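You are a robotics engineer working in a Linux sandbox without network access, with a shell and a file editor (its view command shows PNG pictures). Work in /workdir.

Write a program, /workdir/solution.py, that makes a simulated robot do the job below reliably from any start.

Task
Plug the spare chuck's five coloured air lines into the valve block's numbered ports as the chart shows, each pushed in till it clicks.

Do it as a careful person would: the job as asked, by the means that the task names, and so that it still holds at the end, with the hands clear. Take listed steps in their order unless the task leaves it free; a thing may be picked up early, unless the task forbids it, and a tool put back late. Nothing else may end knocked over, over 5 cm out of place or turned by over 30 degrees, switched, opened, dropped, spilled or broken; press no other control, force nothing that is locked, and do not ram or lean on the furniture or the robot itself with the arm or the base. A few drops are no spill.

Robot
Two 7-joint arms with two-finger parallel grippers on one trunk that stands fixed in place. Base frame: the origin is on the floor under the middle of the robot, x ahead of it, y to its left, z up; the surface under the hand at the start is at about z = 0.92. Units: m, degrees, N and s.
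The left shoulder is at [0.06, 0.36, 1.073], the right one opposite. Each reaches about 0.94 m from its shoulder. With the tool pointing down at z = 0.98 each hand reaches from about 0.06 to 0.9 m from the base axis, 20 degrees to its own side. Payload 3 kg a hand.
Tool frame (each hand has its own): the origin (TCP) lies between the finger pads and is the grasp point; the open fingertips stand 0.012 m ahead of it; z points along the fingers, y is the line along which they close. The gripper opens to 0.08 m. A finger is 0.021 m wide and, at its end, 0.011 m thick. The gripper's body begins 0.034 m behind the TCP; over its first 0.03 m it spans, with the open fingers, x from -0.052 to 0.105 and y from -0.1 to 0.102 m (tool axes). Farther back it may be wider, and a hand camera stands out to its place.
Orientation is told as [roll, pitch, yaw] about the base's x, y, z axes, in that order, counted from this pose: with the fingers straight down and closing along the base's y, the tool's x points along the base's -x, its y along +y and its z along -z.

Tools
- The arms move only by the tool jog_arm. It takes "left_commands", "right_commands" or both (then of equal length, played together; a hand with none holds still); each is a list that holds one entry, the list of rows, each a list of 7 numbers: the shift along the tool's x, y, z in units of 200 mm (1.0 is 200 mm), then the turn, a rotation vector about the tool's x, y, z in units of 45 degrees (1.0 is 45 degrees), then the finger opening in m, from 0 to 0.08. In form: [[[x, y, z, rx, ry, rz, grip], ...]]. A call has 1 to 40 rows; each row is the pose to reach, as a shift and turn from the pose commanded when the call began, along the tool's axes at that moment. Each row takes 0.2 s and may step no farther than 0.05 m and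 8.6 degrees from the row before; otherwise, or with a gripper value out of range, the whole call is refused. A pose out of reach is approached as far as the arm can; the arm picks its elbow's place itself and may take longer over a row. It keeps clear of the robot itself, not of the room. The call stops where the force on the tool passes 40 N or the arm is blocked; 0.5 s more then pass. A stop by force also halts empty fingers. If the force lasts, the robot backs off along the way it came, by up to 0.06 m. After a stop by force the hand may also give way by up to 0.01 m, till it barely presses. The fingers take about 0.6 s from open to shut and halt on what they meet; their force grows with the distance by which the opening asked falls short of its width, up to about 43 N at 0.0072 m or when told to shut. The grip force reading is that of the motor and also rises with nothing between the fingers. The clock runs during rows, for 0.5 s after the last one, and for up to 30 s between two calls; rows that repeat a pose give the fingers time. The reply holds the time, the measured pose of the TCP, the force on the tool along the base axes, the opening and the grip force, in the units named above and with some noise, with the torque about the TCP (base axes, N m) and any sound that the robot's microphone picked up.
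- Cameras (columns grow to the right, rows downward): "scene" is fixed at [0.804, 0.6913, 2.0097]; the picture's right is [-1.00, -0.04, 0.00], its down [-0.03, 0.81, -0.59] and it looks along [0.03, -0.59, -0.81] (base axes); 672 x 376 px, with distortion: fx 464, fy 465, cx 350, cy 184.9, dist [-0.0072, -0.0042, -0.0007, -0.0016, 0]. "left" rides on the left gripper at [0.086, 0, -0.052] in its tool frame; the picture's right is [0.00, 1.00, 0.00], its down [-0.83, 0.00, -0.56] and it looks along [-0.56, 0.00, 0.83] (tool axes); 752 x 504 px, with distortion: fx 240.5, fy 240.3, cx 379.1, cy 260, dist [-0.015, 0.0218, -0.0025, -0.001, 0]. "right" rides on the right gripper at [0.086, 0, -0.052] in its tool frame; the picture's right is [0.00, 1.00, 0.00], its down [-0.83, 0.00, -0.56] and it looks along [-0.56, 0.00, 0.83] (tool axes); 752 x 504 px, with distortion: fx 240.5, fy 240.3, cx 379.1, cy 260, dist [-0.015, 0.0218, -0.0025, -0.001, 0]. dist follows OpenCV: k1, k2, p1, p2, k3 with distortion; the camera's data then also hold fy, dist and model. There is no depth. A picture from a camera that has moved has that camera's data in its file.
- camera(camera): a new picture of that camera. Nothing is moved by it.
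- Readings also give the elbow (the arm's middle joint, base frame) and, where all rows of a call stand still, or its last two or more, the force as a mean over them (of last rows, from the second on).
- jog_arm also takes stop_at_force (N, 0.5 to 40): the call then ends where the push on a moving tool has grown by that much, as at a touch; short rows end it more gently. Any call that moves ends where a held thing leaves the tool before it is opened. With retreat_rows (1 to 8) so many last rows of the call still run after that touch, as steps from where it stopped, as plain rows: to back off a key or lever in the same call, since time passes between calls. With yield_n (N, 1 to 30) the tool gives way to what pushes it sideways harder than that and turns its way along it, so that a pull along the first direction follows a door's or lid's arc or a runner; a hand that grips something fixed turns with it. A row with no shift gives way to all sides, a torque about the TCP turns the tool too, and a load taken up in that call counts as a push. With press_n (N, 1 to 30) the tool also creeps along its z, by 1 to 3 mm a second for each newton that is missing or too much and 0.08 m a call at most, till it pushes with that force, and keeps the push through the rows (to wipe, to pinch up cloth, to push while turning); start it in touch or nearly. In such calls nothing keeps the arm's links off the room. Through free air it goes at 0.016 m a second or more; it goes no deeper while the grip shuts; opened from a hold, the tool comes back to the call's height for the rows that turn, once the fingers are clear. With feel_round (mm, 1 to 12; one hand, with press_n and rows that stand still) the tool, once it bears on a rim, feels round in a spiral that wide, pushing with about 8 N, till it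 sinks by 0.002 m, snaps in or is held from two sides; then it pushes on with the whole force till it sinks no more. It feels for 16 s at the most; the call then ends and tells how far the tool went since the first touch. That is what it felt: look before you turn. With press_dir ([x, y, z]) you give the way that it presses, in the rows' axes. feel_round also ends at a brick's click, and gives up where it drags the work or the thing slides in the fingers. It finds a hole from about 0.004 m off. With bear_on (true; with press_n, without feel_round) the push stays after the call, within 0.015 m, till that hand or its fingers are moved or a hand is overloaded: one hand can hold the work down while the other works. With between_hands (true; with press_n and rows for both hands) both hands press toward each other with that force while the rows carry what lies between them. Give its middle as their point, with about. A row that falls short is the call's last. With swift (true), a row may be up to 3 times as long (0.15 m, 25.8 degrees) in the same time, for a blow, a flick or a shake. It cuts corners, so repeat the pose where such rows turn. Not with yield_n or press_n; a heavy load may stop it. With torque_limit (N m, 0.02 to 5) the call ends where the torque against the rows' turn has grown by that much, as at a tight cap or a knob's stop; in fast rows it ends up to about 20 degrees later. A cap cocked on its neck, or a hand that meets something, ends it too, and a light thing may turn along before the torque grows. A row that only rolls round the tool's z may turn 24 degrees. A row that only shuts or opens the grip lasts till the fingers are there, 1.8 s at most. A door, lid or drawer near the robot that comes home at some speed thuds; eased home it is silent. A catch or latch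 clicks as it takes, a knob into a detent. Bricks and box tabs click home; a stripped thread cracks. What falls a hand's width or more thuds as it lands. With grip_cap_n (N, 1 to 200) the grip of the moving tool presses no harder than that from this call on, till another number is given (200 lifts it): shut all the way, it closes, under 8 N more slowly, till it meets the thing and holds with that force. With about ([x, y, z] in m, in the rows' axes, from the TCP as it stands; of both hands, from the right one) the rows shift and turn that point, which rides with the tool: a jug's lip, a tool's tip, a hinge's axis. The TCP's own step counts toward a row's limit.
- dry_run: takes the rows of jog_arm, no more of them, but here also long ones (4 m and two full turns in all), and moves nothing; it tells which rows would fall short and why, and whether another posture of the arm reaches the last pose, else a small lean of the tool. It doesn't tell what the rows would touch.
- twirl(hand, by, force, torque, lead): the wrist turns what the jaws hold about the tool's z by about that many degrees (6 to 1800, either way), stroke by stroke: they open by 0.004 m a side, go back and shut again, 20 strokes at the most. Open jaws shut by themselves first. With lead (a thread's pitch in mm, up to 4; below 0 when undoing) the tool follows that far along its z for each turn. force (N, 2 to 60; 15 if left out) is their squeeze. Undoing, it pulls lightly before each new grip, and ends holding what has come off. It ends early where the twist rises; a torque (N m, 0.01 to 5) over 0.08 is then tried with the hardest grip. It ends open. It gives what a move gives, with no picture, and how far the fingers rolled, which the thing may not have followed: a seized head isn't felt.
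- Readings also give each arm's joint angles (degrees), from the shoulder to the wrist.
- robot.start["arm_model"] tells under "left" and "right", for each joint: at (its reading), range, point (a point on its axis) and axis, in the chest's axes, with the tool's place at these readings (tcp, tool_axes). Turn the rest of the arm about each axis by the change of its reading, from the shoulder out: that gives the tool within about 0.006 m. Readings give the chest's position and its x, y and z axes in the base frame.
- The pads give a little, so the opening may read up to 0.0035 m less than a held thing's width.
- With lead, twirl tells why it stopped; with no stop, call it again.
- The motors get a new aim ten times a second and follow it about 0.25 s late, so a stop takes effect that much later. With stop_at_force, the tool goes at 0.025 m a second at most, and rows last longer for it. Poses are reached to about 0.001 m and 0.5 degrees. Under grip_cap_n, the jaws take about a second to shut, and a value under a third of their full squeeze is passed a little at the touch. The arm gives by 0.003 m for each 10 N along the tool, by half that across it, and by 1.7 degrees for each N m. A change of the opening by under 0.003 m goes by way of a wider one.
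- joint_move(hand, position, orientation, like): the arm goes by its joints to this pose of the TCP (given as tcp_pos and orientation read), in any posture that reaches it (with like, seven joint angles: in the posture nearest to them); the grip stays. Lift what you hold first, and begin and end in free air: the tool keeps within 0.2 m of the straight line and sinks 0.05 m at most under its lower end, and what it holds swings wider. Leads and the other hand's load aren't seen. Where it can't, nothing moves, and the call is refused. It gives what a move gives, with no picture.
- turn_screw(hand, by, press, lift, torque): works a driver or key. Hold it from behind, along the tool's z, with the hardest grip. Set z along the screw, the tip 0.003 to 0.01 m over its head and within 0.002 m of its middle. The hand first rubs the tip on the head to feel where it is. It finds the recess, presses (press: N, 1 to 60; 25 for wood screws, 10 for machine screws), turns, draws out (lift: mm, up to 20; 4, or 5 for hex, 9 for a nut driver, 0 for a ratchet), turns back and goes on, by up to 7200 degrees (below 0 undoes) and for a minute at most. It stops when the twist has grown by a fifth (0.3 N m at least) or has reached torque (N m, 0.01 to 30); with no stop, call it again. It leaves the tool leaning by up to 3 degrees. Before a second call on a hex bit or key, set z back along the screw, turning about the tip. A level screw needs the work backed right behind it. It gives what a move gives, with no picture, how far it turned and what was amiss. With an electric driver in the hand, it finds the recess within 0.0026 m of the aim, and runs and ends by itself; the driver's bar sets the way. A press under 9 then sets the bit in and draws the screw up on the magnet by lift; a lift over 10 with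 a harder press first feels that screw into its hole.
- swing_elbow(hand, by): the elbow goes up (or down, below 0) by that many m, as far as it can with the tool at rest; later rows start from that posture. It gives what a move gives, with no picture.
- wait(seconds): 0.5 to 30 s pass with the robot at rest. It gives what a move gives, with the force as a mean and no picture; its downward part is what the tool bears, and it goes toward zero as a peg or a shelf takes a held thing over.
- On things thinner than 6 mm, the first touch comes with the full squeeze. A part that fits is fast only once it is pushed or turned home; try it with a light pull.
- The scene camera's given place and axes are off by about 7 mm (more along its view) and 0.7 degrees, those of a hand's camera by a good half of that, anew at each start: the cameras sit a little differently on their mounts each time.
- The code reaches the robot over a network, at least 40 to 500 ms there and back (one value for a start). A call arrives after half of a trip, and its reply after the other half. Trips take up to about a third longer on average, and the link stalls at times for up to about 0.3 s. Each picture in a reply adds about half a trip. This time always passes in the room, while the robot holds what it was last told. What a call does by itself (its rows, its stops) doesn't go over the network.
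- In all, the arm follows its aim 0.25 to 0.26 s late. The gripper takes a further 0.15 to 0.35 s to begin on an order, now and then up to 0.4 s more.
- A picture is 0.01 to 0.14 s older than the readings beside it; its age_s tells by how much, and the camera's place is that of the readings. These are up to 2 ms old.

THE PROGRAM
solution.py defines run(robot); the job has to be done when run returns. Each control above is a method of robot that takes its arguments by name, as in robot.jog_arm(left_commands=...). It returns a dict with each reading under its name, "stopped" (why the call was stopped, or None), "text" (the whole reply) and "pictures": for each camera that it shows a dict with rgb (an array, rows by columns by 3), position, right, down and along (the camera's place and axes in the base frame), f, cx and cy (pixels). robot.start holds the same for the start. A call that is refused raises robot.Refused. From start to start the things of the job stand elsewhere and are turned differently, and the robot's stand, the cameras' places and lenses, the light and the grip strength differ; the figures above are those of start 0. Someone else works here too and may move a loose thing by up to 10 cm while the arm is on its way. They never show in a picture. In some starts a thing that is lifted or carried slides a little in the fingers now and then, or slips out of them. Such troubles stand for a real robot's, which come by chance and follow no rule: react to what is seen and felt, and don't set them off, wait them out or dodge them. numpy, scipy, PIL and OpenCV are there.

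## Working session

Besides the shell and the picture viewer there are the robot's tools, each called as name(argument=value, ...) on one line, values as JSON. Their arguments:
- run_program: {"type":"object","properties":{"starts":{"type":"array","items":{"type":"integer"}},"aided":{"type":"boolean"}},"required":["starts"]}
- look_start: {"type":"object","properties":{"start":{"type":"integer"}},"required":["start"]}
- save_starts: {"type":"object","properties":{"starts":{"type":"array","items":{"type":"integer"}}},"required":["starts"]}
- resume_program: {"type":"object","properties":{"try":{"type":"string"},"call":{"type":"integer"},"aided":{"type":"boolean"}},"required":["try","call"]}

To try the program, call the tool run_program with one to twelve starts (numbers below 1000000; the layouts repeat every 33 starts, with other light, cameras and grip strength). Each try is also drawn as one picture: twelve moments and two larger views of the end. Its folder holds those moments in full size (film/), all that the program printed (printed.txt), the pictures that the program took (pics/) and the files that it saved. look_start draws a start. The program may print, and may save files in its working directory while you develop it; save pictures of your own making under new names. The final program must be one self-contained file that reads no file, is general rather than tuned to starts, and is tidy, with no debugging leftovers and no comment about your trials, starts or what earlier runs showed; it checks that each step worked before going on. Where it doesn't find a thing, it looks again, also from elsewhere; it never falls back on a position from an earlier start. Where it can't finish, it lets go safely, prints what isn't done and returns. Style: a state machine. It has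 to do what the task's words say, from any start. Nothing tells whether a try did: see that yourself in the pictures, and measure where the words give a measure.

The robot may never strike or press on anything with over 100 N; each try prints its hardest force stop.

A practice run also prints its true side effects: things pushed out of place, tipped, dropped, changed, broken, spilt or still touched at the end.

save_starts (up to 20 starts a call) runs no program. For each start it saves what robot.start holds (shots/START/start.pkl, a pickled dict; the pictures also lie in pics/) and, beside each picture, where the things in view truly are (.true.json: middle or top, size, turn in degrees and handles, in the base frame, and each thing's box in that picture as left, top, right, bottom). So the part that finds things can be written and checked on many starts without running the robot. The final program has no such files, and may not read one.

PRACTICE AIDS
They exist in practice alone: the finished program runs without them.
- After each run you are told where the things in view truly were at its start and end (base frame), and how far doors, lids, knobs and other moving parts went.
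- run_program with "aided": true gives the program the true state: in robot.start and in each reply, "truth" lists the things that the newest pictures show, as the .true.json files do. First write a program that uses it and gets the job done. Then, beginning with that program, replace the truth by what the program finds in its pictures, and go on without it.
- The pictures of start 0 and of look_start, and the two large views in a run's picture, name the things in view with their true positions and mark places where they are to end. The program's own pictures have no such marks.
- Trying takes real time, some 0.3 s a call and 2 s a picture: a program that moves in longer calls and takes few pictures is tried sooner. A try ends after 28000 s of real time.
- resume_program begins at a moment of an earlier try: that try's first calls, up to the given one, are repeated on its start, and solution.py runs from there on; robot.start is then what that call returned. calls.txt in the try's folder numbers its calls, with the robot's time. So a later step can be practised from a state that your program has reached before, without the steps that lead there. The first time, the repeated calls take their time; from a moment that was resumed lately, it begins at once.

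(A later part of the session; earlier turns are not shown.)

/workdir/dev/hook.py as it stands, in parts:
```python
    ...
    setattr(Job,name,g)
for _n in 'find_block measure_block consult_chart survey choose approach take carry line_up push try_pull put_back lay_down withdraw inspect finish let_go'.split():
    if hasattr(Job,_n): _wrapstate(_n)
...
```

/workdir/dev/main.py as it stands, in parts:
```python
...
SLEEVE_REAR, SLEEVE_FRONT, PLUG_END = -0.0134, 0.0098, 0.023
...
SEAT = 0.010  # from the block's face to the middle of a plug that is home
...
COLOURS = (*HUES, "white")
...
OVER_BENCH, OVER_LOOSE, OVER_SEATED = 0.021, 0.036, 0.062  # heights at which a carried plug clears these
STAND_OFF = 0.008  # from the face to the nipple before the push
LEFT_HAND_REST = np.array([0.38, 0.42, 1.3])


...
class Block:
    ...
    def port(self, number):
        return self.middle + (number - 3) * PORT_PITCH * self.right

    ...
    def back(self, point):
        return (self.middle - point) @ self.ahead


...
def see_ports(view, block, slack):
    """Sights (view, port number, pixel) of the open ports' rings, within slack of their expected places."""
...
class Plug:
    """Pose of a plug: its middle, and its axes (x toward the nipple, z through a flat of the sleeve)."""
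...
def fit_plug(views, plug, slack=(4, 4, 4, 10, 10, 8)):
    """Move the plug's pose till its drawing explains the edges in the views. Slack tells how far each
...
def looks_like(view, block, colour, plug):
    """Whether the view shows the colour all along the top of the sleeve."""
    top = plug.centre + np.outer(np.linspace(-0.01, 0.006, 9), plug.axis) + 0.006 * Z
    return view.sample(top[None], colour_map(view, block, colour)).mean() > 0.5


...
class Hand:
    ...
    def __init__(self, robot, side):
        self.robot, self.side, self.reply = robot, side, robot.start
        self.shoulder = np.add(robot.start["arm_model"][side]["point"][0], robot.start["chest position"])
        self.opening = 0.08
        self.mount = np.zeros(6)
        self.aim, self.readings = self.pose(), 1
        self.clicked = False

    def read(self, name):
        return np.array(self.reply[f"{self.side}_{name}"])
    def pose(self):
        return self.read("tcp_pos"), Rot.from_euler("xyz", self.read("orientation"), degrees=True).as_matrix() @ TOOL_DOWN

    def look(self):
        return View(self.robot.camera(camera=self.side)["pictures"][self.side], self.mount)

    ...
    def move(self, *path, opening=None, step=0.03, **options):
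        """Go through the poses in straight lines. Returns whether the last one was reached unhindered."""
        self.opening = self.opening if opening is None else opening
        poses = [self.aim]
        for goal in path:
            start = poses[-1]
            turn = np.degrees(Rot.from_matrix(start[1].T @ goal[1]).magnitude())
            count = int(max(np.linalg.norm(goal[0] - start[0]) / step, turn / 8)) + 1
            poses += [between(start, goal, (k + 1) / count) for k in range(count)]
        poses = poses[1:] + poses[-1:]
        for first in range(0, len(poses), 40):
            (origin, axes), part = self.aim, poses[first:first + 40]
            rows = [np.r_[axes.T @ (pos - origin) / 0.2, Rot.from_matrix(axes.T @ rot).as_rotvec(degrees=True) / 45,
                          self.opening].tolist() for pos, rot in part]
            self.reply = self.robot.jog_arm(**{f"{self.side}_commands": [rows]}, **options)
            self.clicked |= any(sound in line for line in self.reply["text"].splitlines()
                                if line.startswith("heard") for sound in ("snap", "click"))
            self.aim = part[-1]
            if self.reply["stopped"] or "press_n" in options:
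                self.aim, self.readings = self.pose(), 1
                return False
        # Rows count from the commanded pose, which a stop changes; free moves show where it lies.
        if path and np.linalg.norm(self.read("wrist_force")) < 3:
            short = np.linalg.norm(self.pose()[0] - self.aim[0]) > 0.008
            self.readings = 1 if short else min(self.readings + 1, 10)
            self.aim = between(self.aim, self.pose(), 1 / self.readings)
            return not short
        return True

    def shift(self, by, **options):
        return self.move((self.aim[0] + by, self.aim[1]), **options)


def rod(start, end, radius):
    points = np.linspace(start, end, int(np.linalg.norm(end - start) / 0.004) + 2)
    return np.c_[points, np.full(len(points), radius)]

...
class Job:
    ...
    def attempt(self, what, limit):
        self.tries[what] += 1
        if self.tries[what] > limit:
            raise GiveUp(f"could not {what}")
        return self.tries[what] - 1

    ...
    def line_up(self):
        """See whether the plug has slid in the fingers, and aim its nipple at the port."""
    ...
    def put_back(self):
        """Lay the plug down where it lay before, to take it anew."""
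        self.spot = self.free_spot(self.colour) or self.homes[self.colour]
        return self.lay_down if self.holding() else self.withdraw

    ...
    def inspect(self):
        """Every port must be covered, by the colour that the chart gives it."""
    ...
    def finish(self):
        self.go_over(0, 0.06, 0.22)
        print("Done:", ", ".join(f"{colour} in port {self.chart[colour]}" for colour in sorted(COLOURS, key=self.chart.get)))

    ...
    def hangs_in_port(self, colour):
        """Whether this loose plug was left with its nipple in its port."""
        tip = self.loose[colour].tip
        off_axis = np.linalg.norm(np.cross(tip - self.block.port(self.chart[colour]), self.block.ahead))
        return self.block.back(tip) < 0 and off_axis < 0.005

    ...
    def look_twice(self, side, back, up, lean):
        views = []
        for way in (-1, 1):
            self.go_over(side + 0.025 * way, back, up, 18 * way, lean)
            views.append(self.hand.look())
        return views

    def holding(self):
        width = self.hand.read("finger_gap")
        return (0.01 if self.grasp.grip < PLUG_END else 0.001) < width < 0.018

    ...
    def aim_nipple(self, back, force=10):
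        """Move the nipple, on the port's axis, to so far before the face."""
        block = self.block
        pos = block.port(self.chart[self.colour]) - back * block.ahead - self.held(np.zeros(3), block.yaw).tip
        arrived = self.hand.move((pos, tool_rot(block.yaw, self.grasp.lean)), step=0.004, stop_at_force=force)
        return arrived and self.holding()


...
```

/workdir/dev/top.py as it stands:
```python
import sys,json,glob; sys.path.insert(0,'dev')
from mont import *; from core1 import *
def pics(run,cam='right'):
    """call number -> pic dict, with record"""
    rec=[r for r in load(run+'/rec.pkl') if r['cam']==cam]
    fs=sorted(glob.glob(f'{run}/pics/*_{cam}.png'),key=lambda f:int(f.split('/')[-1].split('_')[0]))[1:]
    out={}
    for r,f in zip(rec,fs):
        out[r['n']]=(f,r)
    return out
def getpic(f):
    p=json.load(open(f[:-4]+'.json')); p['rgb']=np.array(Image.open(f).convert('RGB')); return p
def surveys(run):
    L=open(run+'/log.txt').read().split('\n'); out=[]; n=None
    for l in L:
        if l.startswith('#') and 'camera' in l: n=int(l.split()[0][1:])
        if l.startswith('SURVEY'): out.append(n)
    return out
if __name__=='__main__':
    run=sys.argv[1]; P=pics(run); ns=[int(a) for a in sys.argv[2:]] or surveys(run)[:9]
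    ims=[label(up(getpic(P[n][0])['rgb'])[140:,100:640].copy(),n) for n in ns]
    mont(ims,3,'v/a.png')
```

```bash
cd /workdir && sed -n 520,915p dev/main.py
```

```text
    return Grasp(point + (height - point[2]) / fingers[2] * fingers, plug.yaw + turn, lean, opening, grip)


# ---------------------------------------------------------------------------------------------
# The job


class GiveUp(Exception):
    pass


class Job:
    """State machine: each state does one step, checks it, and returns the next state."""

    def __init__(self, robot):
        self.robot = robot
        self.hand, self.left_hand = Hand(robot, "right"), Hand(robot, "left")
        self.tries = Counter()
        self.block = None
        self.chart = None  # colour: port number
        self.seated = set()
        self.loose = {}  # colour: pose at the last survey
        self.homes = {}  # colour: the last place where it lay well
        self.balks = Counter()  # colour: how often a grasp has failed since it was last moved
        self.layings = Counter()  # colour: how often it was laid down; a plug that springs back gets less room
        self.views = {}  # colour: the views in which it was found
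        self.colour = None  # the plug being worked on
        self.spot = None  # where it is to be laid down; None if it goes to its port
        self.grasp = None
        self.hold = None  # its pose from the TCP, with the hand's heading as x

    def run(self):
        state = self.find_block
        try:
            while state:
                state = state()
        except (GiveUp, self.robot.Refused) as reason:
            self.let_go()
            print(f"Not done: {reason}. Not plugged in: {', '.join(c for c in COLOURS if c not in self.seated)}.")

    def attempt(self, what, limit):
        self.tries[what] += 1
        if self.tries[what] > limit:
            raise GiveUp(f"could not {what}")
        return self.tries[what] - 1

    # ----- States: getting to know the work place

    def find_block(self):
        places = [(0.55, -0.05, 45), (0.42, -0.4, 0), (0.55, -0.25, 20), (0.55, 0.05, 45)]
        attempt = self.attempt("find the valve block", 1 + len(places))
        if attempt == 0:
            views = [View(self.robot.start["pictures"][side]) for side in ("left", "right")]
        else:
            x, y, yaw = places[attempt - 1]
            self.left_hand.move((LEFT_HAND_REST, tool_rot(0)))
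            self.hand.move((np.array([x, y, BENCH_Z + 0.28]), tool_rot(yaw)), opening=0.08)
            views = [self.hand.look()]
        self.block = spot_block(views)
        return self.measure_block if self.block else self.find_block

    def measure_block(self):
        """Look at the ports from all sides; that gives their places and the camera's true mount."""
        self.left_hand.move((LEFT_HAND_REST, tool_rot(0)))
        self.go_over(0, 0.06, 0.25)
        sights, spread = [], 1.0
        for count, (side, up, turn, lean, roll) in enumerate([
                (0, 0.125, 0, 13, 0), (0.02, 0.11, 25, 13, 0), (-0.02, 0.11, -25, 13, 0), (0, 0.115, 0, 13, 18),
                (0, 0.115, 0, 13, -18), (0, 0.12, 0, -9, 0), (0, 0.1, 0, 19, 0)]):
            self.go_over(side, 0.06, up, turn, lean, roll)
            sights += see_ports(self.hand.look(), self.block, 0.015 if count < 2 else 0.006)
            if len(sights) < 3:
                break
            self.block, self.hand.mount, spread = fit_block(sights, self.block, self.hand.mount)
        if spread > 0.0006:
            self.hand.mount = np.zeros(6)
            return self.find_block
        return self.consult_chart

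    def consult_chart(self):
        places = [(-0.39, 0.17, 0.23, 0), (-0.39, 0.1, 0.22, 0), (-0.32, 0.22, 0.24, 25), (-0.44, 0.18, 0.24, -25),
                  (-0.39, 0.28, 0.24, 0), (-0.35, 0.15, 0.36, 0)]
        side, back, up, turn = places[self.attempt("read the chart", len(places))]
        self.go_over(0.08, 0.04, 0.2)
        self.left_hand.move((self.block.at(side, back, up), tool_rot(self.block.yaw + turn, 5)))
        self.chart = read_chart(self.left_hand.look(), self.block)
        if not self.chart:
            return self.consult_chart
        self.left_hand.move((LEFT_HAND_REST, tool_rot(0)))
        return self.survey

    def survey(self):
        """Find every plug that is not in yet, each in a pair of views."""
        self.attempt("finish in a fair number of steps", 45)
        self.loose, self.views = {}, {}
        missing = [colour for colour in COLOURS if colour not in self.seated]
        for side, back, up, lean in ((0.005, 0.06, 0.125, 13), (0.005, 0.05, 0.17, -9), (-0.08, 0.06, 0.15, 1),
                                     (0.1, 0.06, 0.15, 1), (0.005, 0.09, 0.26, -13)):
            if not missing:
                break
            views = self.look_twice(side, back, up, lean)
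            for colour in list(missing):
                plug = find_plug(views, self.block, colour)
                if plug:
                    self.loose[colour], self.views[colour] = self.rested(plug), views
                    self.homes.setdefault(colour, plug)
                    missing.remove(colour)
        if missing:
            self.attempt(f"find the {missing[0]} plug", 8)
            return self.choose if self.loose else self.survey
        return self.choose if self.loose else self.inspect

    def choose(self):
        """Work from the chuck's side outward, so that no line comes to lie on one that has yet to move."""
        for colour in filter(self.hangs_in_port, self.loose):
            self.colour, self.spot = colour, None
            return self.approach
        chain = [min(self.loose, key=lambda colour: self.block.side(self.loose[colour].centre))]
        while (under := self.buried_by(chain[-1])) and under not in chain:
            chain.append(under)
        self.colour, self.spot = chain[-1], None
        if under or len(chain) > 2:
            links = zip(chain, chain[1:] + [under])
            shifts = [(colour, self.free_spot(colour, self.chart[over])) for over, colour in links if colour]
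            shifts = [(colour, spot) for colour, spot in shifts if spot]
            if shifts:
                self.colour, self.spot = min(shifts, key=lambda s: np.linalg.norm(s[1].centre - self.loose[s[0]].centre))
        return self.approach

    # ----- States: handling one plug

    def approach(self):
        """Hover over the plug and make sure from close by that it is still there."""
        self.attempt(f"get hold of the {self.colour} plug", 14)
        plug = self.loose[self.colour]
        grasp = self.plan_grasp(plug)
        self.hand.move((self.at_height(grasp.pos, 0.08), tool_rot(grasp.yaw, grasp.lean)), opening=grasp.opening)
        view = self.hand.look()
        seen, explained = fit_plug([view], plug, (4, 4, 0.3, 10, 2, 4))
        if explained < 0.2 or np.linalg.norm(seen.centre - plug.centre) > 0.0035:
            return self.survey
        plug = self.loose[self.colour] = self.rested(fit_plug([view, view, *self.views[self.colour]], plug)[0])
        self.grasp = self.plan_grasp(plug)
        fit_to_plug_in = self.grasp.grip == PLUGGING_GRIP and abs(plug.pitch) < 8
        if fit_to_plug_in and plug.centre[2] < self.block.bench + LYING_HEIGHT + 0.002:
            self.homes[self.colour] = plug
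        if not (fit_to_plug_in or self.spot or self.hangs_in_port(self.colour)):
            self.spot = self.free_spot(self.colour) or self.homes[self.colour]
        return self.take

    def take(self):
        hand, grasp, plug = self.hand, self.grasp, self.loose[self.colour]
        rot = tool_rot(grasp.yaw, grasp.lean)
        hand.move((self.at_height(grasp.pos, 0.07), rot), opening=grasp.opening)
        if hand.move((grasp.pos + 0.008 * Z, rot), step=0.01, stop_at_force=8):
            hand.move((grasp.pos, rot), step=0.003, stop_at_force=8)
        too_high = hand.pose()[0][2] - grasp.pos[2]
        if abs(too_high) > 0.0009:
            hand.move((grasp.pos - min(0.5 * too_high, 0.001) * Z, rot), step=0.003, stop_at_force=8)
        if hand.pose()[0][2] - grasp.pos[2] < 0.002:
            hand.move(opening=0.0)
            if self.holding():
                middle = Rot.from_euler("z", -grasp.yaw, degrees=True).apply(plug.centre - hand.pose()[0])
                self.hold = Plug(middle * [1, 0, 1], 0, plug.pitch)
                self.balks[self.colour] = 0
                if self.spot:
                    return self.lay_down
                return self.push if self.hangs_in_port(self.colour) else self.carry
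        self.balks[self.colour] += 1
        return self.withdraw

    def carry(self):
        mouth = self.block.port(self.chart[self.colour])
        if self.bring(mouth - STAND_OFF * self.block.ahead - self.held(np.zeros(3), self.block.yaw).tip):
            return self.line_up
        return self.put_back

    def line_up(self):
        """See whether the plug has slid in the fingers, and aim its nipple at the port."""
        block, hand = self.block, self.hand
        expected = self.held()
        seen, explained = fit_plug([hand.look()], expected, (2, 1, 4, 2, 10, 20))
        slide = seen.tip - expected.tip
        if explained < 0.08 or abs(seen.pitch) > 12 or slide @ block.ahead < -0.008 or np.linalg.norm(slide) > 0.012:
            return self.put_back
        if not -0.001 < slide[2] < 0.0025 or np.linalg.norm(slide) > 0.006 or abs(seen.roll) > 12:
            middle = Rot.from_euler("z", -block.yaw, degrees=True).apply(seen.centre - hand.pose()[0])
            self.hold = Plug(middle * [1, 0, 1], 0, seen.pitch, seen.roll)
        return self.push if self.aim_nipple(0.005) else self.put_back

    def push(self):
        """Push the plug in; if its nipple meets the rim, feel round for the hole."""
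        block, hand = self.block, self.hand
        hand.clicked = False
        home = SEAT - PLUG_END
        self.aim_nipple(home - 0.004, 24)
        for _ in range(3):
            if hand.clicked or not self.holding():
                break
            if block.back(self.held().tip) > home / 2:
                hand.move(press_n=22, feel_round=6, press_dir=(hand.aim[1].T @ block.ahead).tolist())
            else:
                hand.shift(0.008 * block.ahead, step=0.003, stop_at_force=28)
        return self.try_pull if self.holding() else self.withdraw

    def try_pull(self):
        """A plug counts as in if it clicked, or went all the way, and stays at a light pull."""
        block, hand = self.block, self.hand
        went_home = hand.clicked or block.back(self.held().centre) < SEAT + 0.0015
        pushed_to = hand.pose()[0]
        hand.move((pushed_to, hand.aim[1]))
        hand.shift(-0.008 * block.ahead, step=0.002, stop_at_force=6 if hand.clicked else 14)
        if went_home and (pushed_to - hand.pose()[0]) @ block.ahead < 0.004:
            self.seated.add(self.colour)
            hand.move((hand.pose()[0], hand.aim[1]))
            return self.withdraw
        if not self.aim_nipple(STAND_OFF, 22):
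            return self.withdraw
        again = self.attempt(f"push the {self.colour} plug home", 8) % 2 == 0
        return self.line_up if again else self.put_back

    def put_back(self):
        """Lay the plug down where it lay before, to take it anew."""
        self.spot = self.free_spot(self.colour) or self.homes[self.colour]
        return self.lay_down if self.holding() else self.withdraw

    def lay_down(self):
        self.layings[self.colour] += 1
        held = self.held(np.zeros(3), self.block.yaw)
        pos = self.at_height(self.spot.centre, held.resting_height()) - held.centre
        pos[2] = max(pos[2], height_over(self.block.bench, self.grasp.lean)) + 0.0015
        if not self.bring(pos) and self.holding():
            self.attempt(f"lay the {self.colour} plug down", 4)
        return self.withdraw

    def withdraw(self):
        self.hold = None
        self.hand.move(opening=self.grasp.opening)
        self.hand.move((self.at_height(self.hand.aim[0], 0.09) - 0.004 * self.block.ahead, self.hand.aim[1]), step=0.015)
        return self.survey

    def inspect(self):
        """Every port must be covered, by the colour that the chart gives it."""
        views = self.look_twice(0.005, 0.06, 0.125, 13)
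        open_ports = {number for view in views for _, number, _ in see_ports(view, self.block, 0.003)}
        for colour, number in self.chart.items():
            if number in open_ports or not any(looks_like(view, self.block, colour, self.block.seat(number)) for view in views):
                self.seated.remove(colour)
        return self.finish if len(self.seated) == len(COLOURS) else self.survey

    def finish(self):
        self.go_over(0, 0.06, 0.22)
        print("Done:", ", ".join(f"{colour} in port {self.chart[colour]}" for colour in sorted(COLOURS, key=self.chart.get)))

    def let_go(self):
        """Set down what the hand holds, open it and lift it clear."""
        try:
            if self.hold and self.holding():
                self.spot = self.homes[self.colour]
                self.tries.clear()
                self.lay_down()
            self.hand.move(opening=max(self.hand.opening, OPENING))
            self.hand.shift(max(0.0, BENCH_Z + 0.22 - self.hand.aim[0][2]) * Z)
        except self.robot.Refused as reason:
            print("The hand could not be moved clear:", reason)

    # ----- Planning

    def balls(self, colour, *more_ports):
        ports = [self.chart[seated] for seated in self.seated] + list(more_ports)
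        return obstacles(self.block, ports, [plug for other, plug in self.loose.items() if other != colour])

    def rested(self, plug):
        """A plug that is seen about as high as it would rest on the bench does rest on it."""
        gap = plug.centre[2] - self.block.bench - plug.resting_height()
        if gap > 0.002:
            return plug
        level = Plug(plug.centre, plug.yaw, plug.pitch if abs(plug.pitch) > 2.5 else 0.0)
        return Plug(self.at_height(plug.centre, level.resting_height()), level.yaw, level.pitch)

    def hangs_in_port(self, colour):
        """Whether this loose plug was left with its nipple in its port."""
        tip = self.loose[colour].tip
        off_axis = np.linalg.norm(np.cross(tip - self.block.port(self.chart[colour]), self.block.ahead))
        return self.block.back(tip) < 0 and off_axis < 0.005

    def has_room(self, plug, balls, margin):
        lean = self.hand.leans([(plug.centre + 0.008 * Z, plug.yaw)])[0]
        return not overlap(grasp_of(plug, self.block, PLUGGING_GRIP, lean), balls, margin)

    def buried_by(self, colour):
        """The loose plug that would be out of reach under this one's line once it is plugged in, if any."""
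        number = self.chart[colour]
        line = obstacles(self.block, [number], [])[len(obstacles(self.block, [], [])):]
        under = [other for other, plug in self.loose.items()
                 if other != colour and not self.has_room(plug, line, 0.002 - 0.002 * self.layings[other])]
        return min(under, key=lambda other: np.linalg.norm(self.loose[other].centre - self.block.port(number)), default=None)

    def free_spot(self, colour, next_port=None):
        """The nearest place where the plug can lie and be taken up again, without passing another loose
        one. Lines hang toward the chuck, so only the outermost plug is laid on that side of the next port."""
        block = self.block
        origin = (self.loose if next_port else self.homes)[colour]
        now = block.side(origin.centre)
        others = [block.side(plug.centre) for other, plug in self.loose.items() if other != colour]
        low = max([side + 0.032 for side in others if side < now], default=-0.135)
        high = min([side - 0.032 for side in others if side >= now], default=0.17)
        if next_port and (low > -0.135 or next_port > 1):
            low = max(low, block.side(block.port(next_port)))
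        spots = [Plug(block.at(side, back, LYING_HEIGHT), block.yaw)
                 for side in np.arange(low, high, 0.002) for back in (0.052, 0.06, 0.068)]
        spots.sort(key=lambda spot: np.linalg.norm(spot.centre - origin.centre))
        balls = self.balls(colour, *filter(None, [next_port]))
        for margin in (0.012, 0.008, 0.004):
            for spot in spots:
                if self.has_room(spot, balls, margin):
                    return spot
        return None

    def plan_grasp(self, plug):
        """The grasp that keeps clear of everything; one further back if there is no room at the sleeve."""
        block = self.block
        goal = self.spot or block.seat(self.chart[self.colour])
        leans = self.hand.leans([(grasp_of(end, block, PLUGGING_GRIP, LEAN).pos, end.yaw) for end in (plug, goal)])
        balls, balks = self.balls(self.colour), self.balks[self.colour]
        grips = (PLUGGING_GRIP,) if self.hangs_in_port(self.colour) else (PLUGGING_GRIP, *REAR_GRIPS)

        def cost(grasp):
            rank = (grips.index(grasp.grip) - max(0, balks - 1)) % len(grips)
            clash = overlap(grasp, balls) + overlap(grasp_of(goal, block, PLUGGING_GRIP, grasp.lean), balls)
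            crowding = 4000 * clash + 700 * overlap(grasp, balls, 0.003 + 0.002 * balks)
            return crowding + 6 * bool(rank) + 2 * rank + 0.1 * abs(grasp.yaw - plug.yaw) + 0.1 * abs(grasp.lean - LEAN)

        return min((grasp_of(plug, block, grip, lean, turn)
                    for grip, lean, turn in product(grips, leans[:10], range(-15, 16, 5))), key=cost)

    # ----- Moving

    def at_height(self, point, up):
        return np.array([point[0], point[1], self.block.bench + up])

    def go_over(self, side, back, up, turn=0, lean=LEAN, roll=0):
        pos, yaw = self.block.at(side, back, up), self.block.yaw + turn
        self.hand.move((pos, tool_rot(yaw, self.hand.leans([(pos, yaw)], lean)[0], roll)))

    def look_twice(self, side, back, up, lean):
        views = []
        for way in (-1, 1):
            self.go_over(side + 0.025 * way, back, up, 18 * way, lean)
            views.append(self.hand.look())
        return views

    def holding(self):
        width = self.hand.read("finger_gap")
        return (0.01 if self.grasp.grip < PLUG_END else 0.001) < width < 0.018

    def held(self, tcp=None, yaw=None):
        """Pose of the held plug with the hand at this place and heading, or else where it is now."""
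        if tcp is None:
            tcp, yaw = self.hand.pose()[0], float(self.hand.read("orientation")[2])
        middle = tcp + Rot.from_euler("z", yaw, degrees=True).apply(self.hold.centre)
        return Plug(middle, yaw, self.hold.pitch, self.hold.roll)

    def bring(self, pos):
        """Lift the plug over what lies between, turn it toward the block, carry it and lower it to pos."""
        block, hand = self.block, self.hand
        start, rot = hand.aim[0], tool_rot(block.yaw, self.grasp.lean)
        left, right = sorted((block.side(start), block.side(pos)))

        def crossed(points):
            return any(left - 0.025 < block.side(point) < right + 0.025 for point in points)

        up = OVER_BENCH
        if crossed(plug.centre for colour, plug in self.loose.items() if colour != self.colour):
            up = OVER_LOOSE
        if crossed(block.port(self.chart[colour]) for colour in self.seated) or abs(wrap(self.held().yaw - block.yaw)) > 25:
            up = OVER_SEATED
        up = max(up - self.hold.centre[2], start[2] - block.bench, pos[2] - block.bench)
        for path, force in (([(self.at_height(start, up), hand.aim[1])], 15),
                            ([(self.at_height(start, up), rot), (self.at_height(pos, up), rot)], 15), ([(pos, rot)], 8)):
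            if not (hand.move(*path, step=0.005, stop_at_force=force) and self.holding()):
                return False
        return True

    def aim_nipple(self, back, force=10):
        """Move the nipple, on the port's axis, to so far before the face."""
        block = self.block
        pos = block.port(self.chart[self.colour]) - back * block.ahead - self.held(np.zeros(3), block.yaw).tip
        arrived = self.hand.move((pos, tool_rot(block.yaw, self.grasp.lean)), step=0.004, stop_at_force=force)
        return arrived and self.holding()


def run(robot):
    Job(robot).run()
```

```bash
cd /workdir && cat dev/t20.py dev/sum.py dev/lg dev/sh; ls runs | tail -30; grep -h "heard" -r runs/01[1-4]*/log.txt | grep -o "heard[^']*" | sort | uniq -c
```

```text
import sys,glob,pickle; sys.path.insert(0,'dev')
from top import pics,getpic
from main import *
chart=dict(blue=1,yellow=2,green=3,white=4,red=5); E=[]
for run in sorted(glob.glob('runs/01[1-4]_*')):
    P=pics(run); cal=pickle.load(open(run+'/cal.pkl','rb')); b=Block(cal['middle'],cal['yaw'])
    ns=sorted(P)[-2:]; views=[View(getpic(P[n][0]),cal['mount']) for n in ns]; out=[]
    for c,k in chart.items():
        seat=b.seat(k)
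        s,e=max((fit_plug(views,seat.nudged([0,0,0,0,0,roll]),(4,1,1,2,2,15)) for roll in (0,30)),key=lambda f:f[1])
        t=[t for t in P[ns[-1]][1]['truth'] if t['name']==c+' air plug'][0]
        E.append((b.back(s.centre)*1000,b.back(np.array(t['centre']))*1000,e,k))
        out.append(f'{E[-1][0]:5.1f}/{E[-1][1]:4.1f} {e:.2f}')
    if max(x[0] for x in E[-5:])>11.5 or min(x[2] for x in E[-5:])<0.12: print(run,' | '.join(out))
E=np.array(E); ok=E[:,1]<12
for k in range(1,6):
    m=ok&(E[:,3]==k); print(k,E[m,0].mean().round(2),E[m,0].std().round(2),E[m,0].min().round(1),E[m,0].max().round(1),E[m,2].min().round(2))
import sys,re,glob,pickle,numpy as np
for run in sys.argv[1:]:
    L=open(run+'/log.txt').read().split('\n'); out=[]; st=None; odd=[]
    for i,l in enumerate(L):
        if l.startswith('STATE'):
            w=l.split(); st=w[1]
            if st in('lay_down','carry'): out.append(w[2][0].upper()+('>'+re.search(r'\(([^,]*),',l)[1] if st=='lay_down' else ''))
            if st in('put_back','let_go'): out.append('!'+st)
            if st=='withdraw' and prev=='take': out.append('!balk:'+w[2][0])
            if st=='survey' and prev=='approach': out.append('!moved')
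            if st=='survey' and prev=='inspect': out.append('!inspect')
            if st=='line_up' and prev=='try_pull': out.append('!again')
            if st==locals().get('prev') : out.append('!'+st)
            prev=st
        if 'feel_round' in l: out.append('~')
        if 'FAULT' in l: out.append('['+l.split()[2]+']')
        if l.startswith('NOTE grasp') and 'grip 0.005' not in l: out.append('rear'+l.split()[3][3:])
        if l.startswith('#') and 'stopped' in l and st not in('push','try_pull'): out.append('!stop@'+st+l.split()[0])
        if l.startswith('#') and 'heard' in l and ('snap' not in l or st!='push'): out.append('!'+re.search(r"heard[^']*",l)[0]+l.split()[0])
    print(run.split('/')[-1],' '.join(out),'|',open(run+'/printed.txt').read().strip()[:4] if st=='finish' else open(run+'/printed.txt').read().strip()[-200:])
#!/bin/bash
grep -E "SURVEY|JOB|DESCENT|HAND|LOST|SLID|RESULT|stopped|heard|STATE|NOTE" $1/log.txt | sed -E "s/np.float64\(([^)]*)\)/\1/g; s/stopped in row ([0-9]+) \(right hand\): the force on the tool /STOP \1 /; s/changed by as much.*//" | cut -c1-${2:-200}
#!/bin/bash
# dev/sh RUN FROM TO : log lines between two calls
sed -n "/^#$2 /,/^#$3 /p" $1/log.txt | sed -E "s/stopped in row ([0-9]+) \(right hand\): the force on the tool /STOP \1 /; s/changed by as much[^']*//; s/\(the readings[^']*//; s/ T \[[^]]*\]//; s/j4 [0-9.]* //; s/ jog_ r//; s/stop_at_force/saf/" | grep -v "camera\|errs" | cut -c1-${4:-170}
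009_start25
009_start31
010_start0
010_start31
011_start0
011_start31
011_start9
012_start35
012_start36
012_start37
012_start38
012_start43
012_start45
012_start46
012_start49
012_start54
012_start55
012_start60
012_start62
013_start73
013_start77
013_start80
013_start84
013_start89
013_start94
014_start74
014_start81
014_start85
014_start92
014_start96
      2 heard: pop
    131 heard: snap
```

```bash
cd /workdir && python dev/sum.py runs/014*; for r in 74 96; do echo == $r; grep -n "FAULT half" runs/014_start$r/log.txt; done; dev/lg runs/014_start74 180 | sed -n '/FAULT half/,+16p' | head -90
```

```text
014_start74 Y>-0.18 [drop] B [drop] !put_back Y>-0.18 Y>-0.18 Y>-0.18 B [slide] rear26 Y>-0.18 Y [slide] [half] G>6.16 R [half] !heard: snap#197 [half] !balk:r W G | Done
014_start81 Y>-0.18 Y>-0.18 [drop] Y>-0.18 [drop] B Y [slide] G>6.16 R W [half] !stop@take#175 !balk:w !stop@take#186 !balk:w rear16 W>3.55 W [half] !heard: snap#220 [half] !balk:w !heard: pop#252 [slide] !again G | Done
014_start85 Y>-0.18 [drop] Y>-0.18 [drop] Y>-0.18 B [half] !heard: snap#83 !heard: pop#102 [slide] !again [half] !stop@line_up#105 B G>6.16 R>5.05 Y [half] W R ~ G ~ | Done
014_start92 Y>-0.18 B [drop] !put_back B W>3.05 Y [half] G>6.16 R [half] W [half] G [drop] !put_back G [slide] | Done
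014_start96 G>5.16 [drop] G>6.21 [drop] G>6.21 R>5.05 W [half] Y>-0.18 B [slide] Y W R G [half] | Done
== 74
273:NOTE FAULT half -0.009
363:NOTE FAULT half -0.017
387:NOTE FAULT half -0.004
== 96
173:NOTE FAULT half -0.002
399:NOTE FAULT half -0.006
NOTE FAULT half -0.009
STATE withdraw yellow  hold [ 3.1  0.  -8.5] p2.6 r0.0
STATE survey yellow  
SURVEY R(4.11,55,7.0 y-3 p0) Y(2.00,15,36.2 y-1 p0) G(5.12,79,7.0 y3 p0) W(3.04,72,7.0 y-5 p0) seated ['blue']
STATE choose yellow  
STATE approach yellow  
NOTE fit 1 d [0.3 0.4 0.1] tip d [0.  0.6 0. ] p -0.1 r -0.7 expl 0.43
STATE take yellow  
NOTE grasp grip 0.005 turn 0 lean 11 overlap 0.0 0.0 (2.00,15,36.4 y-1 p-0) err [-0.5  0.6  0.3] [0.6987 0.137  0.9646]
STATE push yellow  hold [ 7.   0.  -9.2] p-0.1 r0.0
#161 t286.1 jog_ r [0.702, 0.1391, 0.9655] [-0.2, -10.5, 44.8] F [-13.3, -12.8, 2.6] T [-0.09, 0.08, 0.02] gap 0.0147 28.7 j4 57.1 ['heard: snap'] {'stop_at_force': 24}
STATE try_pull yellow  hold [ 7.   0.  -9.2] p-0.1 r0.0
#163 t288.9 jog_ r [0.7016, 0.1388, 0.9653] [-0.2, -11.0, 44.8] F [-0.2, -0.9, 0.2] T [0.02, 0.04, 0.02] gap 0.0147 28.1 j4 58.7 ['STOP 3 
STATE withdraw yellow  hold [ 7.   0.  -9.2] p-0.1 r0.0
STATE survey yellow  
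SURVEY R(4.11,55,7.0 y-3 p0) G(5.12,79,7.0 y3 p0) W(3.04,72,7.0 y-4 p0) seated ['blue', 'yellow']
STATE choose yellow  
NOTE FAULT half -0.017
#197 t347.3 jog_ r [0.7828, 0.0585, 0.9653] [0.0, -16.6, 44.9] F [-9.9, -6.8, 1.0] T [-0.03, 0.05, 0.0] gap 0.0147 27.9 j4 55.3 ['heard: snap'] {'stop_at_force': 24}
STATE withdraw red  hold [ 7.9 -0.  -9.2] p0.0 r0.0
STATE survey red  
SURVEY R(5.00,10,36.2 y-0 p1) G(6.15,68,7.0 y-12 p0) W(3.04,72,7.6 y-3 p3) seated ['blue', 'yellow']
STATE choose red  
STATE approach red  
NOTE fit 1 d [-0.  -0.1  0.1] tip d [-0.  -0.1 -0.4] p -0.7 r -2.4 expl 0.42
STATE take red  
NOTE grasp grip 0.005 turn 0 lean 17 overlap 0.0 0.0 (5.00,10,36.4 y0 p-0) err [-0.8  0.1  0.3] [0.7817 0.0586 0.9654]
NOTE FAULT half -0.004
STATE withdraw red  hold [ 7.6  0.  -9.9] p-0.0 r0.0
STATE survey red  
SURVEY R(4.98,18,35.1 y-2 p4) G(6.14,68,7.0 y-12 p0) W(3.05,72,7.0 y-2 p0) seated ['blue', 'yellow']
STATE choose red  
STATE approach red  
NOTE fit 1 d [-0.2 -0.1  0.1] tip d [-0.3  0.  -0. ] p 4.0 r -0.4 expl 0.46
```

```bash
cd /workdir && grep -A9 "STATE push" runs/012_start35/log.txt | cut -c1-330 | head -40
```

```text
STATE push blue  hold [ 6.  0. -8.] p0.0 r0.0
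#66 t103.9 jog_ r [0.6408, -0.0093, 0.9639] [0.0, -6.7, 44.9] F [-9.9, -10.2, 1.8] T [0.01, 0.06, 0.02] gap 0.0145 38.0 j4 101.1 ['heard: snap'] {'stop_at_force': 24}
      moved blue air plug [0.632, -0.018, 0.956] -> [0.645, -0.005, 0.956] -45.0 90
STATE try_pull blue  hold [ 6.  0. -8.] p0.0 r0.0
#67 t105.0 jog_ r [0.6407, -0.0093, 0.9638] [0.0, -7.0, 44.9] F [0.6, -0.5, -0.4] T [-0.04, -0.03, 0.01] gap 0.0145 37.6 j4 101.5  
#68 t106.3 jog_ r [0.6405, -0.0094, 0.9638] [0.0, -7.1, 44.8] F [1.4, -2.0, 0.6] T [0.01, -0.01, -0.04] gap 0.0145 38.5 j4 101.6 ['stopped in row 3 (right hand): the force on the tool changed by as much as was asked; the commanded pose now l'] {'stop_at_force': 6}
#69 t107.3 jog_ r [0.6405, -0.0094, 0.9638] [0.0, -7.1, 44.8] F [0.7, -1.6, -0.3] T [-0.02, -0.01, -0.03] gap 0.0145 38.3 j4 101.6  
STATE withdraw blue  hold [ 6.  0. -8.] p0.0 r0.0
#70 t108.9 jog_ r [0.6401, -0.0087, 0.9638] [0.0, -7.1, 44.8] F [1.0, -0.4, -0.2] T [0.02, 0.0, 0.0] gap 0.0216 0.0 j4 101.6  
#71 t110.6 jog_ r [0.6379, -0.013, 1.0097] [0.0, -7.1, 44.8] F [0.0, 0.2, -0.6] T [0.03, 0.02, 0.03] gap 0.0216 0.2 j4 100.4  
--
STATE push yellow  hold [ 8.1  0.  -9.2] p0.0 r0.0
#87 t139.0 jog_ r [0.6661, -0.0382, 0.9652] [0.2, -10.7, 45.0] F [-11.7, -10.7, 2.2] T [-0.01, 0.06, 0.01] gap 0.0143 38.4 j4 102.5 ['heard: snap'] {'stop_at_force': 24}
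      moved yellow air plug [0.66, -0.044, 0.957] -> [0.672, -0.032, 0.956] -45.0 90
STATE try_pull yellow  hold [ 8.1  0.  -9.2] p0.0 r0.0
#88 t140.1 jog_ r [0.6661, -0.0383, 0.965] [0.1, -11.1, 45.1] F [2.1, 2.8, -2.9] T [-0.02, 0.03, -0.05] gap 0.0143 37.9 j4 103.1  
#89 t141.3 jog_ r [0.6656, -0.0387, 0.965] [0.1, -11.1, 45.1] F [-0.8, -2.3, 0.2] T [0.0, -0.01, 0.0] gap 0.0143 38.1 j4 103.2 ['stopped in row 3 (right hand): the force on the tool changed by as much as was asked; the commanded pose now l'] {'stop_at_force': 6}
#90 t142.4 jog_ r [0.6656, -0.0387, 0.965] [0.1, -11.1, 45.1] F [-0.8, -1.1, -0.4] T [0.04, 0.02, -0.02] gap 0.0143 37.6 j4 103.2  
STATE withdraw yellow  hold [ 8.1  0.  -9.2] p0.0 r0.0
#91 t143.7 jog_ r [0.6657, -0.0389, 0.9655] [0.1, -11.1, 45.1] F [-0.5, -0.6, 0.5] T [0.01, -0.04, -0.01] gap 0.0217 0.0 j4 103.1  
#92 t145.4 jog_ r [0.6631, -0.041, 1.0095] [0.1, -11.1, 45.1] F [0.7, -0.7, 0.5] T [-0.01, -0.02, 0.0] gap 0.0217 0.0 j4 101.9  
--
STATE push red  hold [ 4.6  0.  -7.9] p0.0 r0.0
#124 t192.5 jog_ r [0.7495, -0.1156, 0.9641] [0.1, -6.8, 44.8] F [-10.3, -7.6, 1.9] T [-0.03, -0.01, 0.05] gap 0.0145 38.1 j4 85.2 ['heard: snap'] {'stop_at_force': 24}
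      moved red air plug [0.738, -0.126, 0.956] -> [0.752, -0.113, 0.956] -45.0 90
STATE try_pull red  hold [ 4.6  0.  -7.9] p0.0 r0.0
#125 t193.5 jog_ r [0.7495, -0.1156, 0.9641] [0.1, -7.0, 44.8] F [0.1, -0.6, -2.6] T [-0.03, 0.03, 0.0] gap 0.0145 37.7 j4 85.6  
#126 t194.8 jog_ r [0.7494, -0.1157, 0.9641] [0.1, -7.1, 44.8] F [-0.3, 0.8, 0.1] T [0.03, 0.01, -0.02] gap 0.0145 38.3 j4 85.7 ['stopped in row 3 (right hand): the force on the tool changed by as much as was asked; the commanded pose now l'] {'stop_at_force': 6}
#127 t195.8 jog_ r [0.7494, -0.1157, 0.964] [0.1, -7.1, 44.8] F [-0.4, -0.8, -0.9] T [0.0, 0.01, 0.03] gap 0.0145 38.5 j4 85.7  
STATE withdraw red  hold [ 4.6  0.  -7.9] p0.0 r0.0
#128 t197.2 jog_ r [0.7494, -0.1155, 0.9641] [-0.4, -7.0, 44.8] F [-0.3, 0.1, 0.2] T [-0.01, -0.03, -0.02] gap 0.0217 0.1 j4 85.8  
#129 t198.8 jog_ r [0.7461, -0.1197, 1.0106] [-0.4, -7.0, 44.8] F [0.4, 0.1, 0.1] T [-0.02, 0.01, -0.02] gap 0.0217 0.0 j4 84.5  
--
STATE push white  hold [ 5.5 -0.  -7.9] p0.0 r0.0
#145 t222.0 jog_ r [0.7217, -0.0897, 0.9635] [0.0, -6.8, 45.0] F [-12.8, -9.6, 3.2] T [-0.04, 0.03, 0.03] gap 0.0147 37.9 j4 90.7 ['heard: snap'] {'stop_at_force': 24}
      moved white air plug [0.713, -0.098, 0.956] -> [0.726, -0.086, 0.956] -45.0 90
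STATE try_pull white  hold [ 5.5 -0.  -7.9] p0.0 r0.0
#146 t223.1 jog_ r [0.7216, -0.0897, 0.9634] [-0.1, -7.2, 44.9] F [0.5, -3.1, -0.7] T [-0.03, 0.01, -0.06] gap 0.0147 38.1 j4 91.2  
#147 t224.3 jog_ r [0.7215, -0.0898, 0.9634] [-0.1, -7.3, 45.0] F [0.5, -0.6, 0.3] T [-0.01, -0.04, -0.04] gap 0.0147 38.1 j4 91.3 ['stopped in row 2 (right hand): the force on the tool changed by as much as was asked; the commanded pose now l'] {'stop_at_force': 6}
#148 t225.3 jog_ r [0.7215, -0.0898, 0.9634] [-0.1, -7.3, 45.0] F [0.0, -0.6, 0.3] T [0.01, 0.01, -0.02] gap 0.0147 38.0 j4 91.3  
```

```bash
cd /workdir && cp dev/main.py dev/main_v3.py && python - <<'EOF'
p='dev/main.py'; s=open(p).read()
def rep(a,b):
    global s
    assert s.count(a)==1,(s.count(a),a)
    s=s.replace(a,b)

rep('''            self.clicked |= any(sound in line for line in self.reply["text"].splitlines()
                                if line.startswith("heard") for sound in ("snap", "click"))
''','''            heard = " ".join(line for line in self.reply["text"].splitlines() if line.startswith("heard"))
            self.clicked = (self.clicked or "snap" in heard or "click" in heard) and "pop" not in heard
''')
rep('''        self.clicked = False

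    def read''','''        self.clicked = False  # whether a latch was heard to take, and not to let go again

    def read''')
rep('''        return self.move((self.aim[0] + by, self.aim[1]), **options)
''','''        return self.move((self.aim[0] + by, self.aim[1]), **options)

    def relax(self):
        """Stop pushing or pulling."""
        self.move((self.pose()[0], self.aim[1]))
''')
rep('''                if self.spot:
                    return self.lay_down
                return self.push if self.hangs_in_port(self.colour) else self.carry
''','''                if self.hangs_in_port(self.colour):
                    return self.back_out
                return self.lay_down if self.spot else self.carry
''')
a=s.index('    def line_up(self):'); b=s.index('    def put_back(self):')
s=s[:a]+'''    def line_up(self):
        """See whether the plug has slid in the fingers, and aim its nipple at the port."""
        block, hand = self.block, self.hand
        expected = self.held()
        seen, explained = fit_plug([hand.look()], expected, (2, 1, 4, 2, 10, 20))
        seen = Plug(seen.centre - HELD_LOOKS_HIGH * Z, seen.yaw, seen.pitch, seen.roll)
        slide = seen.tip - expected.tip
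        if explained < 0.08 or abs(seen.pitch) > 12 or slide @ block.ahead < -0.008 or np.linalg.norm(slide) > 0.012:
            return self.put_back
        if abs(slide[2]) > 0.0022 or np.linalg.norm(slide) > 0.006 or abs(seen.roll) > 12:
            middle = Rot.from_euler("z", -block.yaw, degrees=True).apply(seen.centre - hand.pose()[0])
            self.hold = Plug(middle * [1, 0, 1], 0, seen.pitch, seen.roll)
        if self.aim_nipple(0.005, 10):
            return self.push
        hand.relax()
        return self.back_out

    def push(self):
        """Push the plug in till it clicks; if its nipple meets the rim, feel round for the hole."""
        hand = self.hand
        hand.clicked = False
        self.aim_nipple(SEAT - PLUG_END - 0.004, 24)
        if self.holding() and not hand.clicked:
            hand.move(press_n=22, feel_round=6, press_dir=(hand.aim[1].T @ self.block.ahead).tolist())
        hand.relax()
        return self.try_pull if hand.clicked else self.back_out

    def try_pull(self):
        """The plug must stay in at a light pull."""
        block, hand = self.block, self.hand
        pushed_to = hand.pose()[0]
        hand.shift(-0.008 * block.ahead, step=0.002, stop_at_force=6)
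        hand.relax()
        came_along = self.holding() and (pushed_to - hand.pose()[0]) @ block.ahead > 0.004
        if came_along or not hand.clicked:
            return self.back_out
        self.seated.add(self.colour)
        return self.withdraw

    def back_out(self):
        """Draw a plug that has not latched straight out of its port."""
        held = self.held()
        way = max(0.0, STAND_OFF - self.block.back(held.tip))
        free = self.holding() and self.hand.shift(-way * held.axis, step=0.003, stop_at_force=25)
        self.hand.relax()
        self.attempt(f"push the {self.colour} plug home", 6)
        return self.put_back if free else self.withdraw

'''+s[b:]
rep('''    def aim_nipple(self, back, force=10):''','''    def aim_nipple(self, back, force):''')
rep('''STAND_OFF = 0.008  # from the face to the nipple before the push
''','''STAND_OFF = 0.008  # from the face to the nipple before the push
HELD_LOOKS_HIGH = 0.001  # with its sides hidden by the fingers, a plug seems this much higher than it is
''')
a=s.index('    def inspect(self):'); b=s.index('    def finish(self):')
s=s[:a]+'''    def inspect(self):
        """Every port must hold the colour that the chart gives it, with the sleeve up to the face."""
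        block = self.block
        views = self.look_twice(0.005, 0.06, 0.125, 13)
        open_ports = {number for view in views for _, number, _ in see_ports(view, block, 0.003)}
        for colour, number in self.chart.items():
            seat = block.seat(number)
            fits = [fit_plug(views, Plug(seat.centre, seat.yaw, roll=roll), (4, 1, 1, 2, 2, 15)) for roll in (0, 30)]
            plug = max(fits, key=lambda fit: fit[1])[0]
            right_colour = any(looks_like(view, block, colour, seat) for view in views)
            if number in open_ports or not right_colour or block.back(plug.centre) > SEAT + 0.004:
                self.seated.remove(colour)
        return self.finish if len(self.seated) == len(COLOURS) else self.survey

'''+s[b:]
rep('''        for colour in filter(self.hangs_in_port, self.loose):
            self.colour, self.spot = colour, None
            return self.approach
''','''        hanging = list(filter(self.hangs_in_port, self.loose))
        if hanging:
            self.colour, self.spot = hanging[0], None
            return self.approach
''')
open(p,'w').write(s)

p='dev/hook.py'; s=open(p).read()
s=s.replace('push try_pull put_back','push try_pull back_out put_back')
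open(p,'w').write(s)
p='dev/sum.py'; s=open(p).read()
s=s.replace("if st in('put_back','let_go')","if st in('put_back','let_go','back_out')")
open(p,'w').write(s)
EOF
cat dev/main.py dev/hook.py dev/fault.py > solution.py && python -c "import solution" && rm -f log.txt; python -m pyflakes dev/main.py 2>&1 | head
```

```text
python3.13: No module named pyflakes
```

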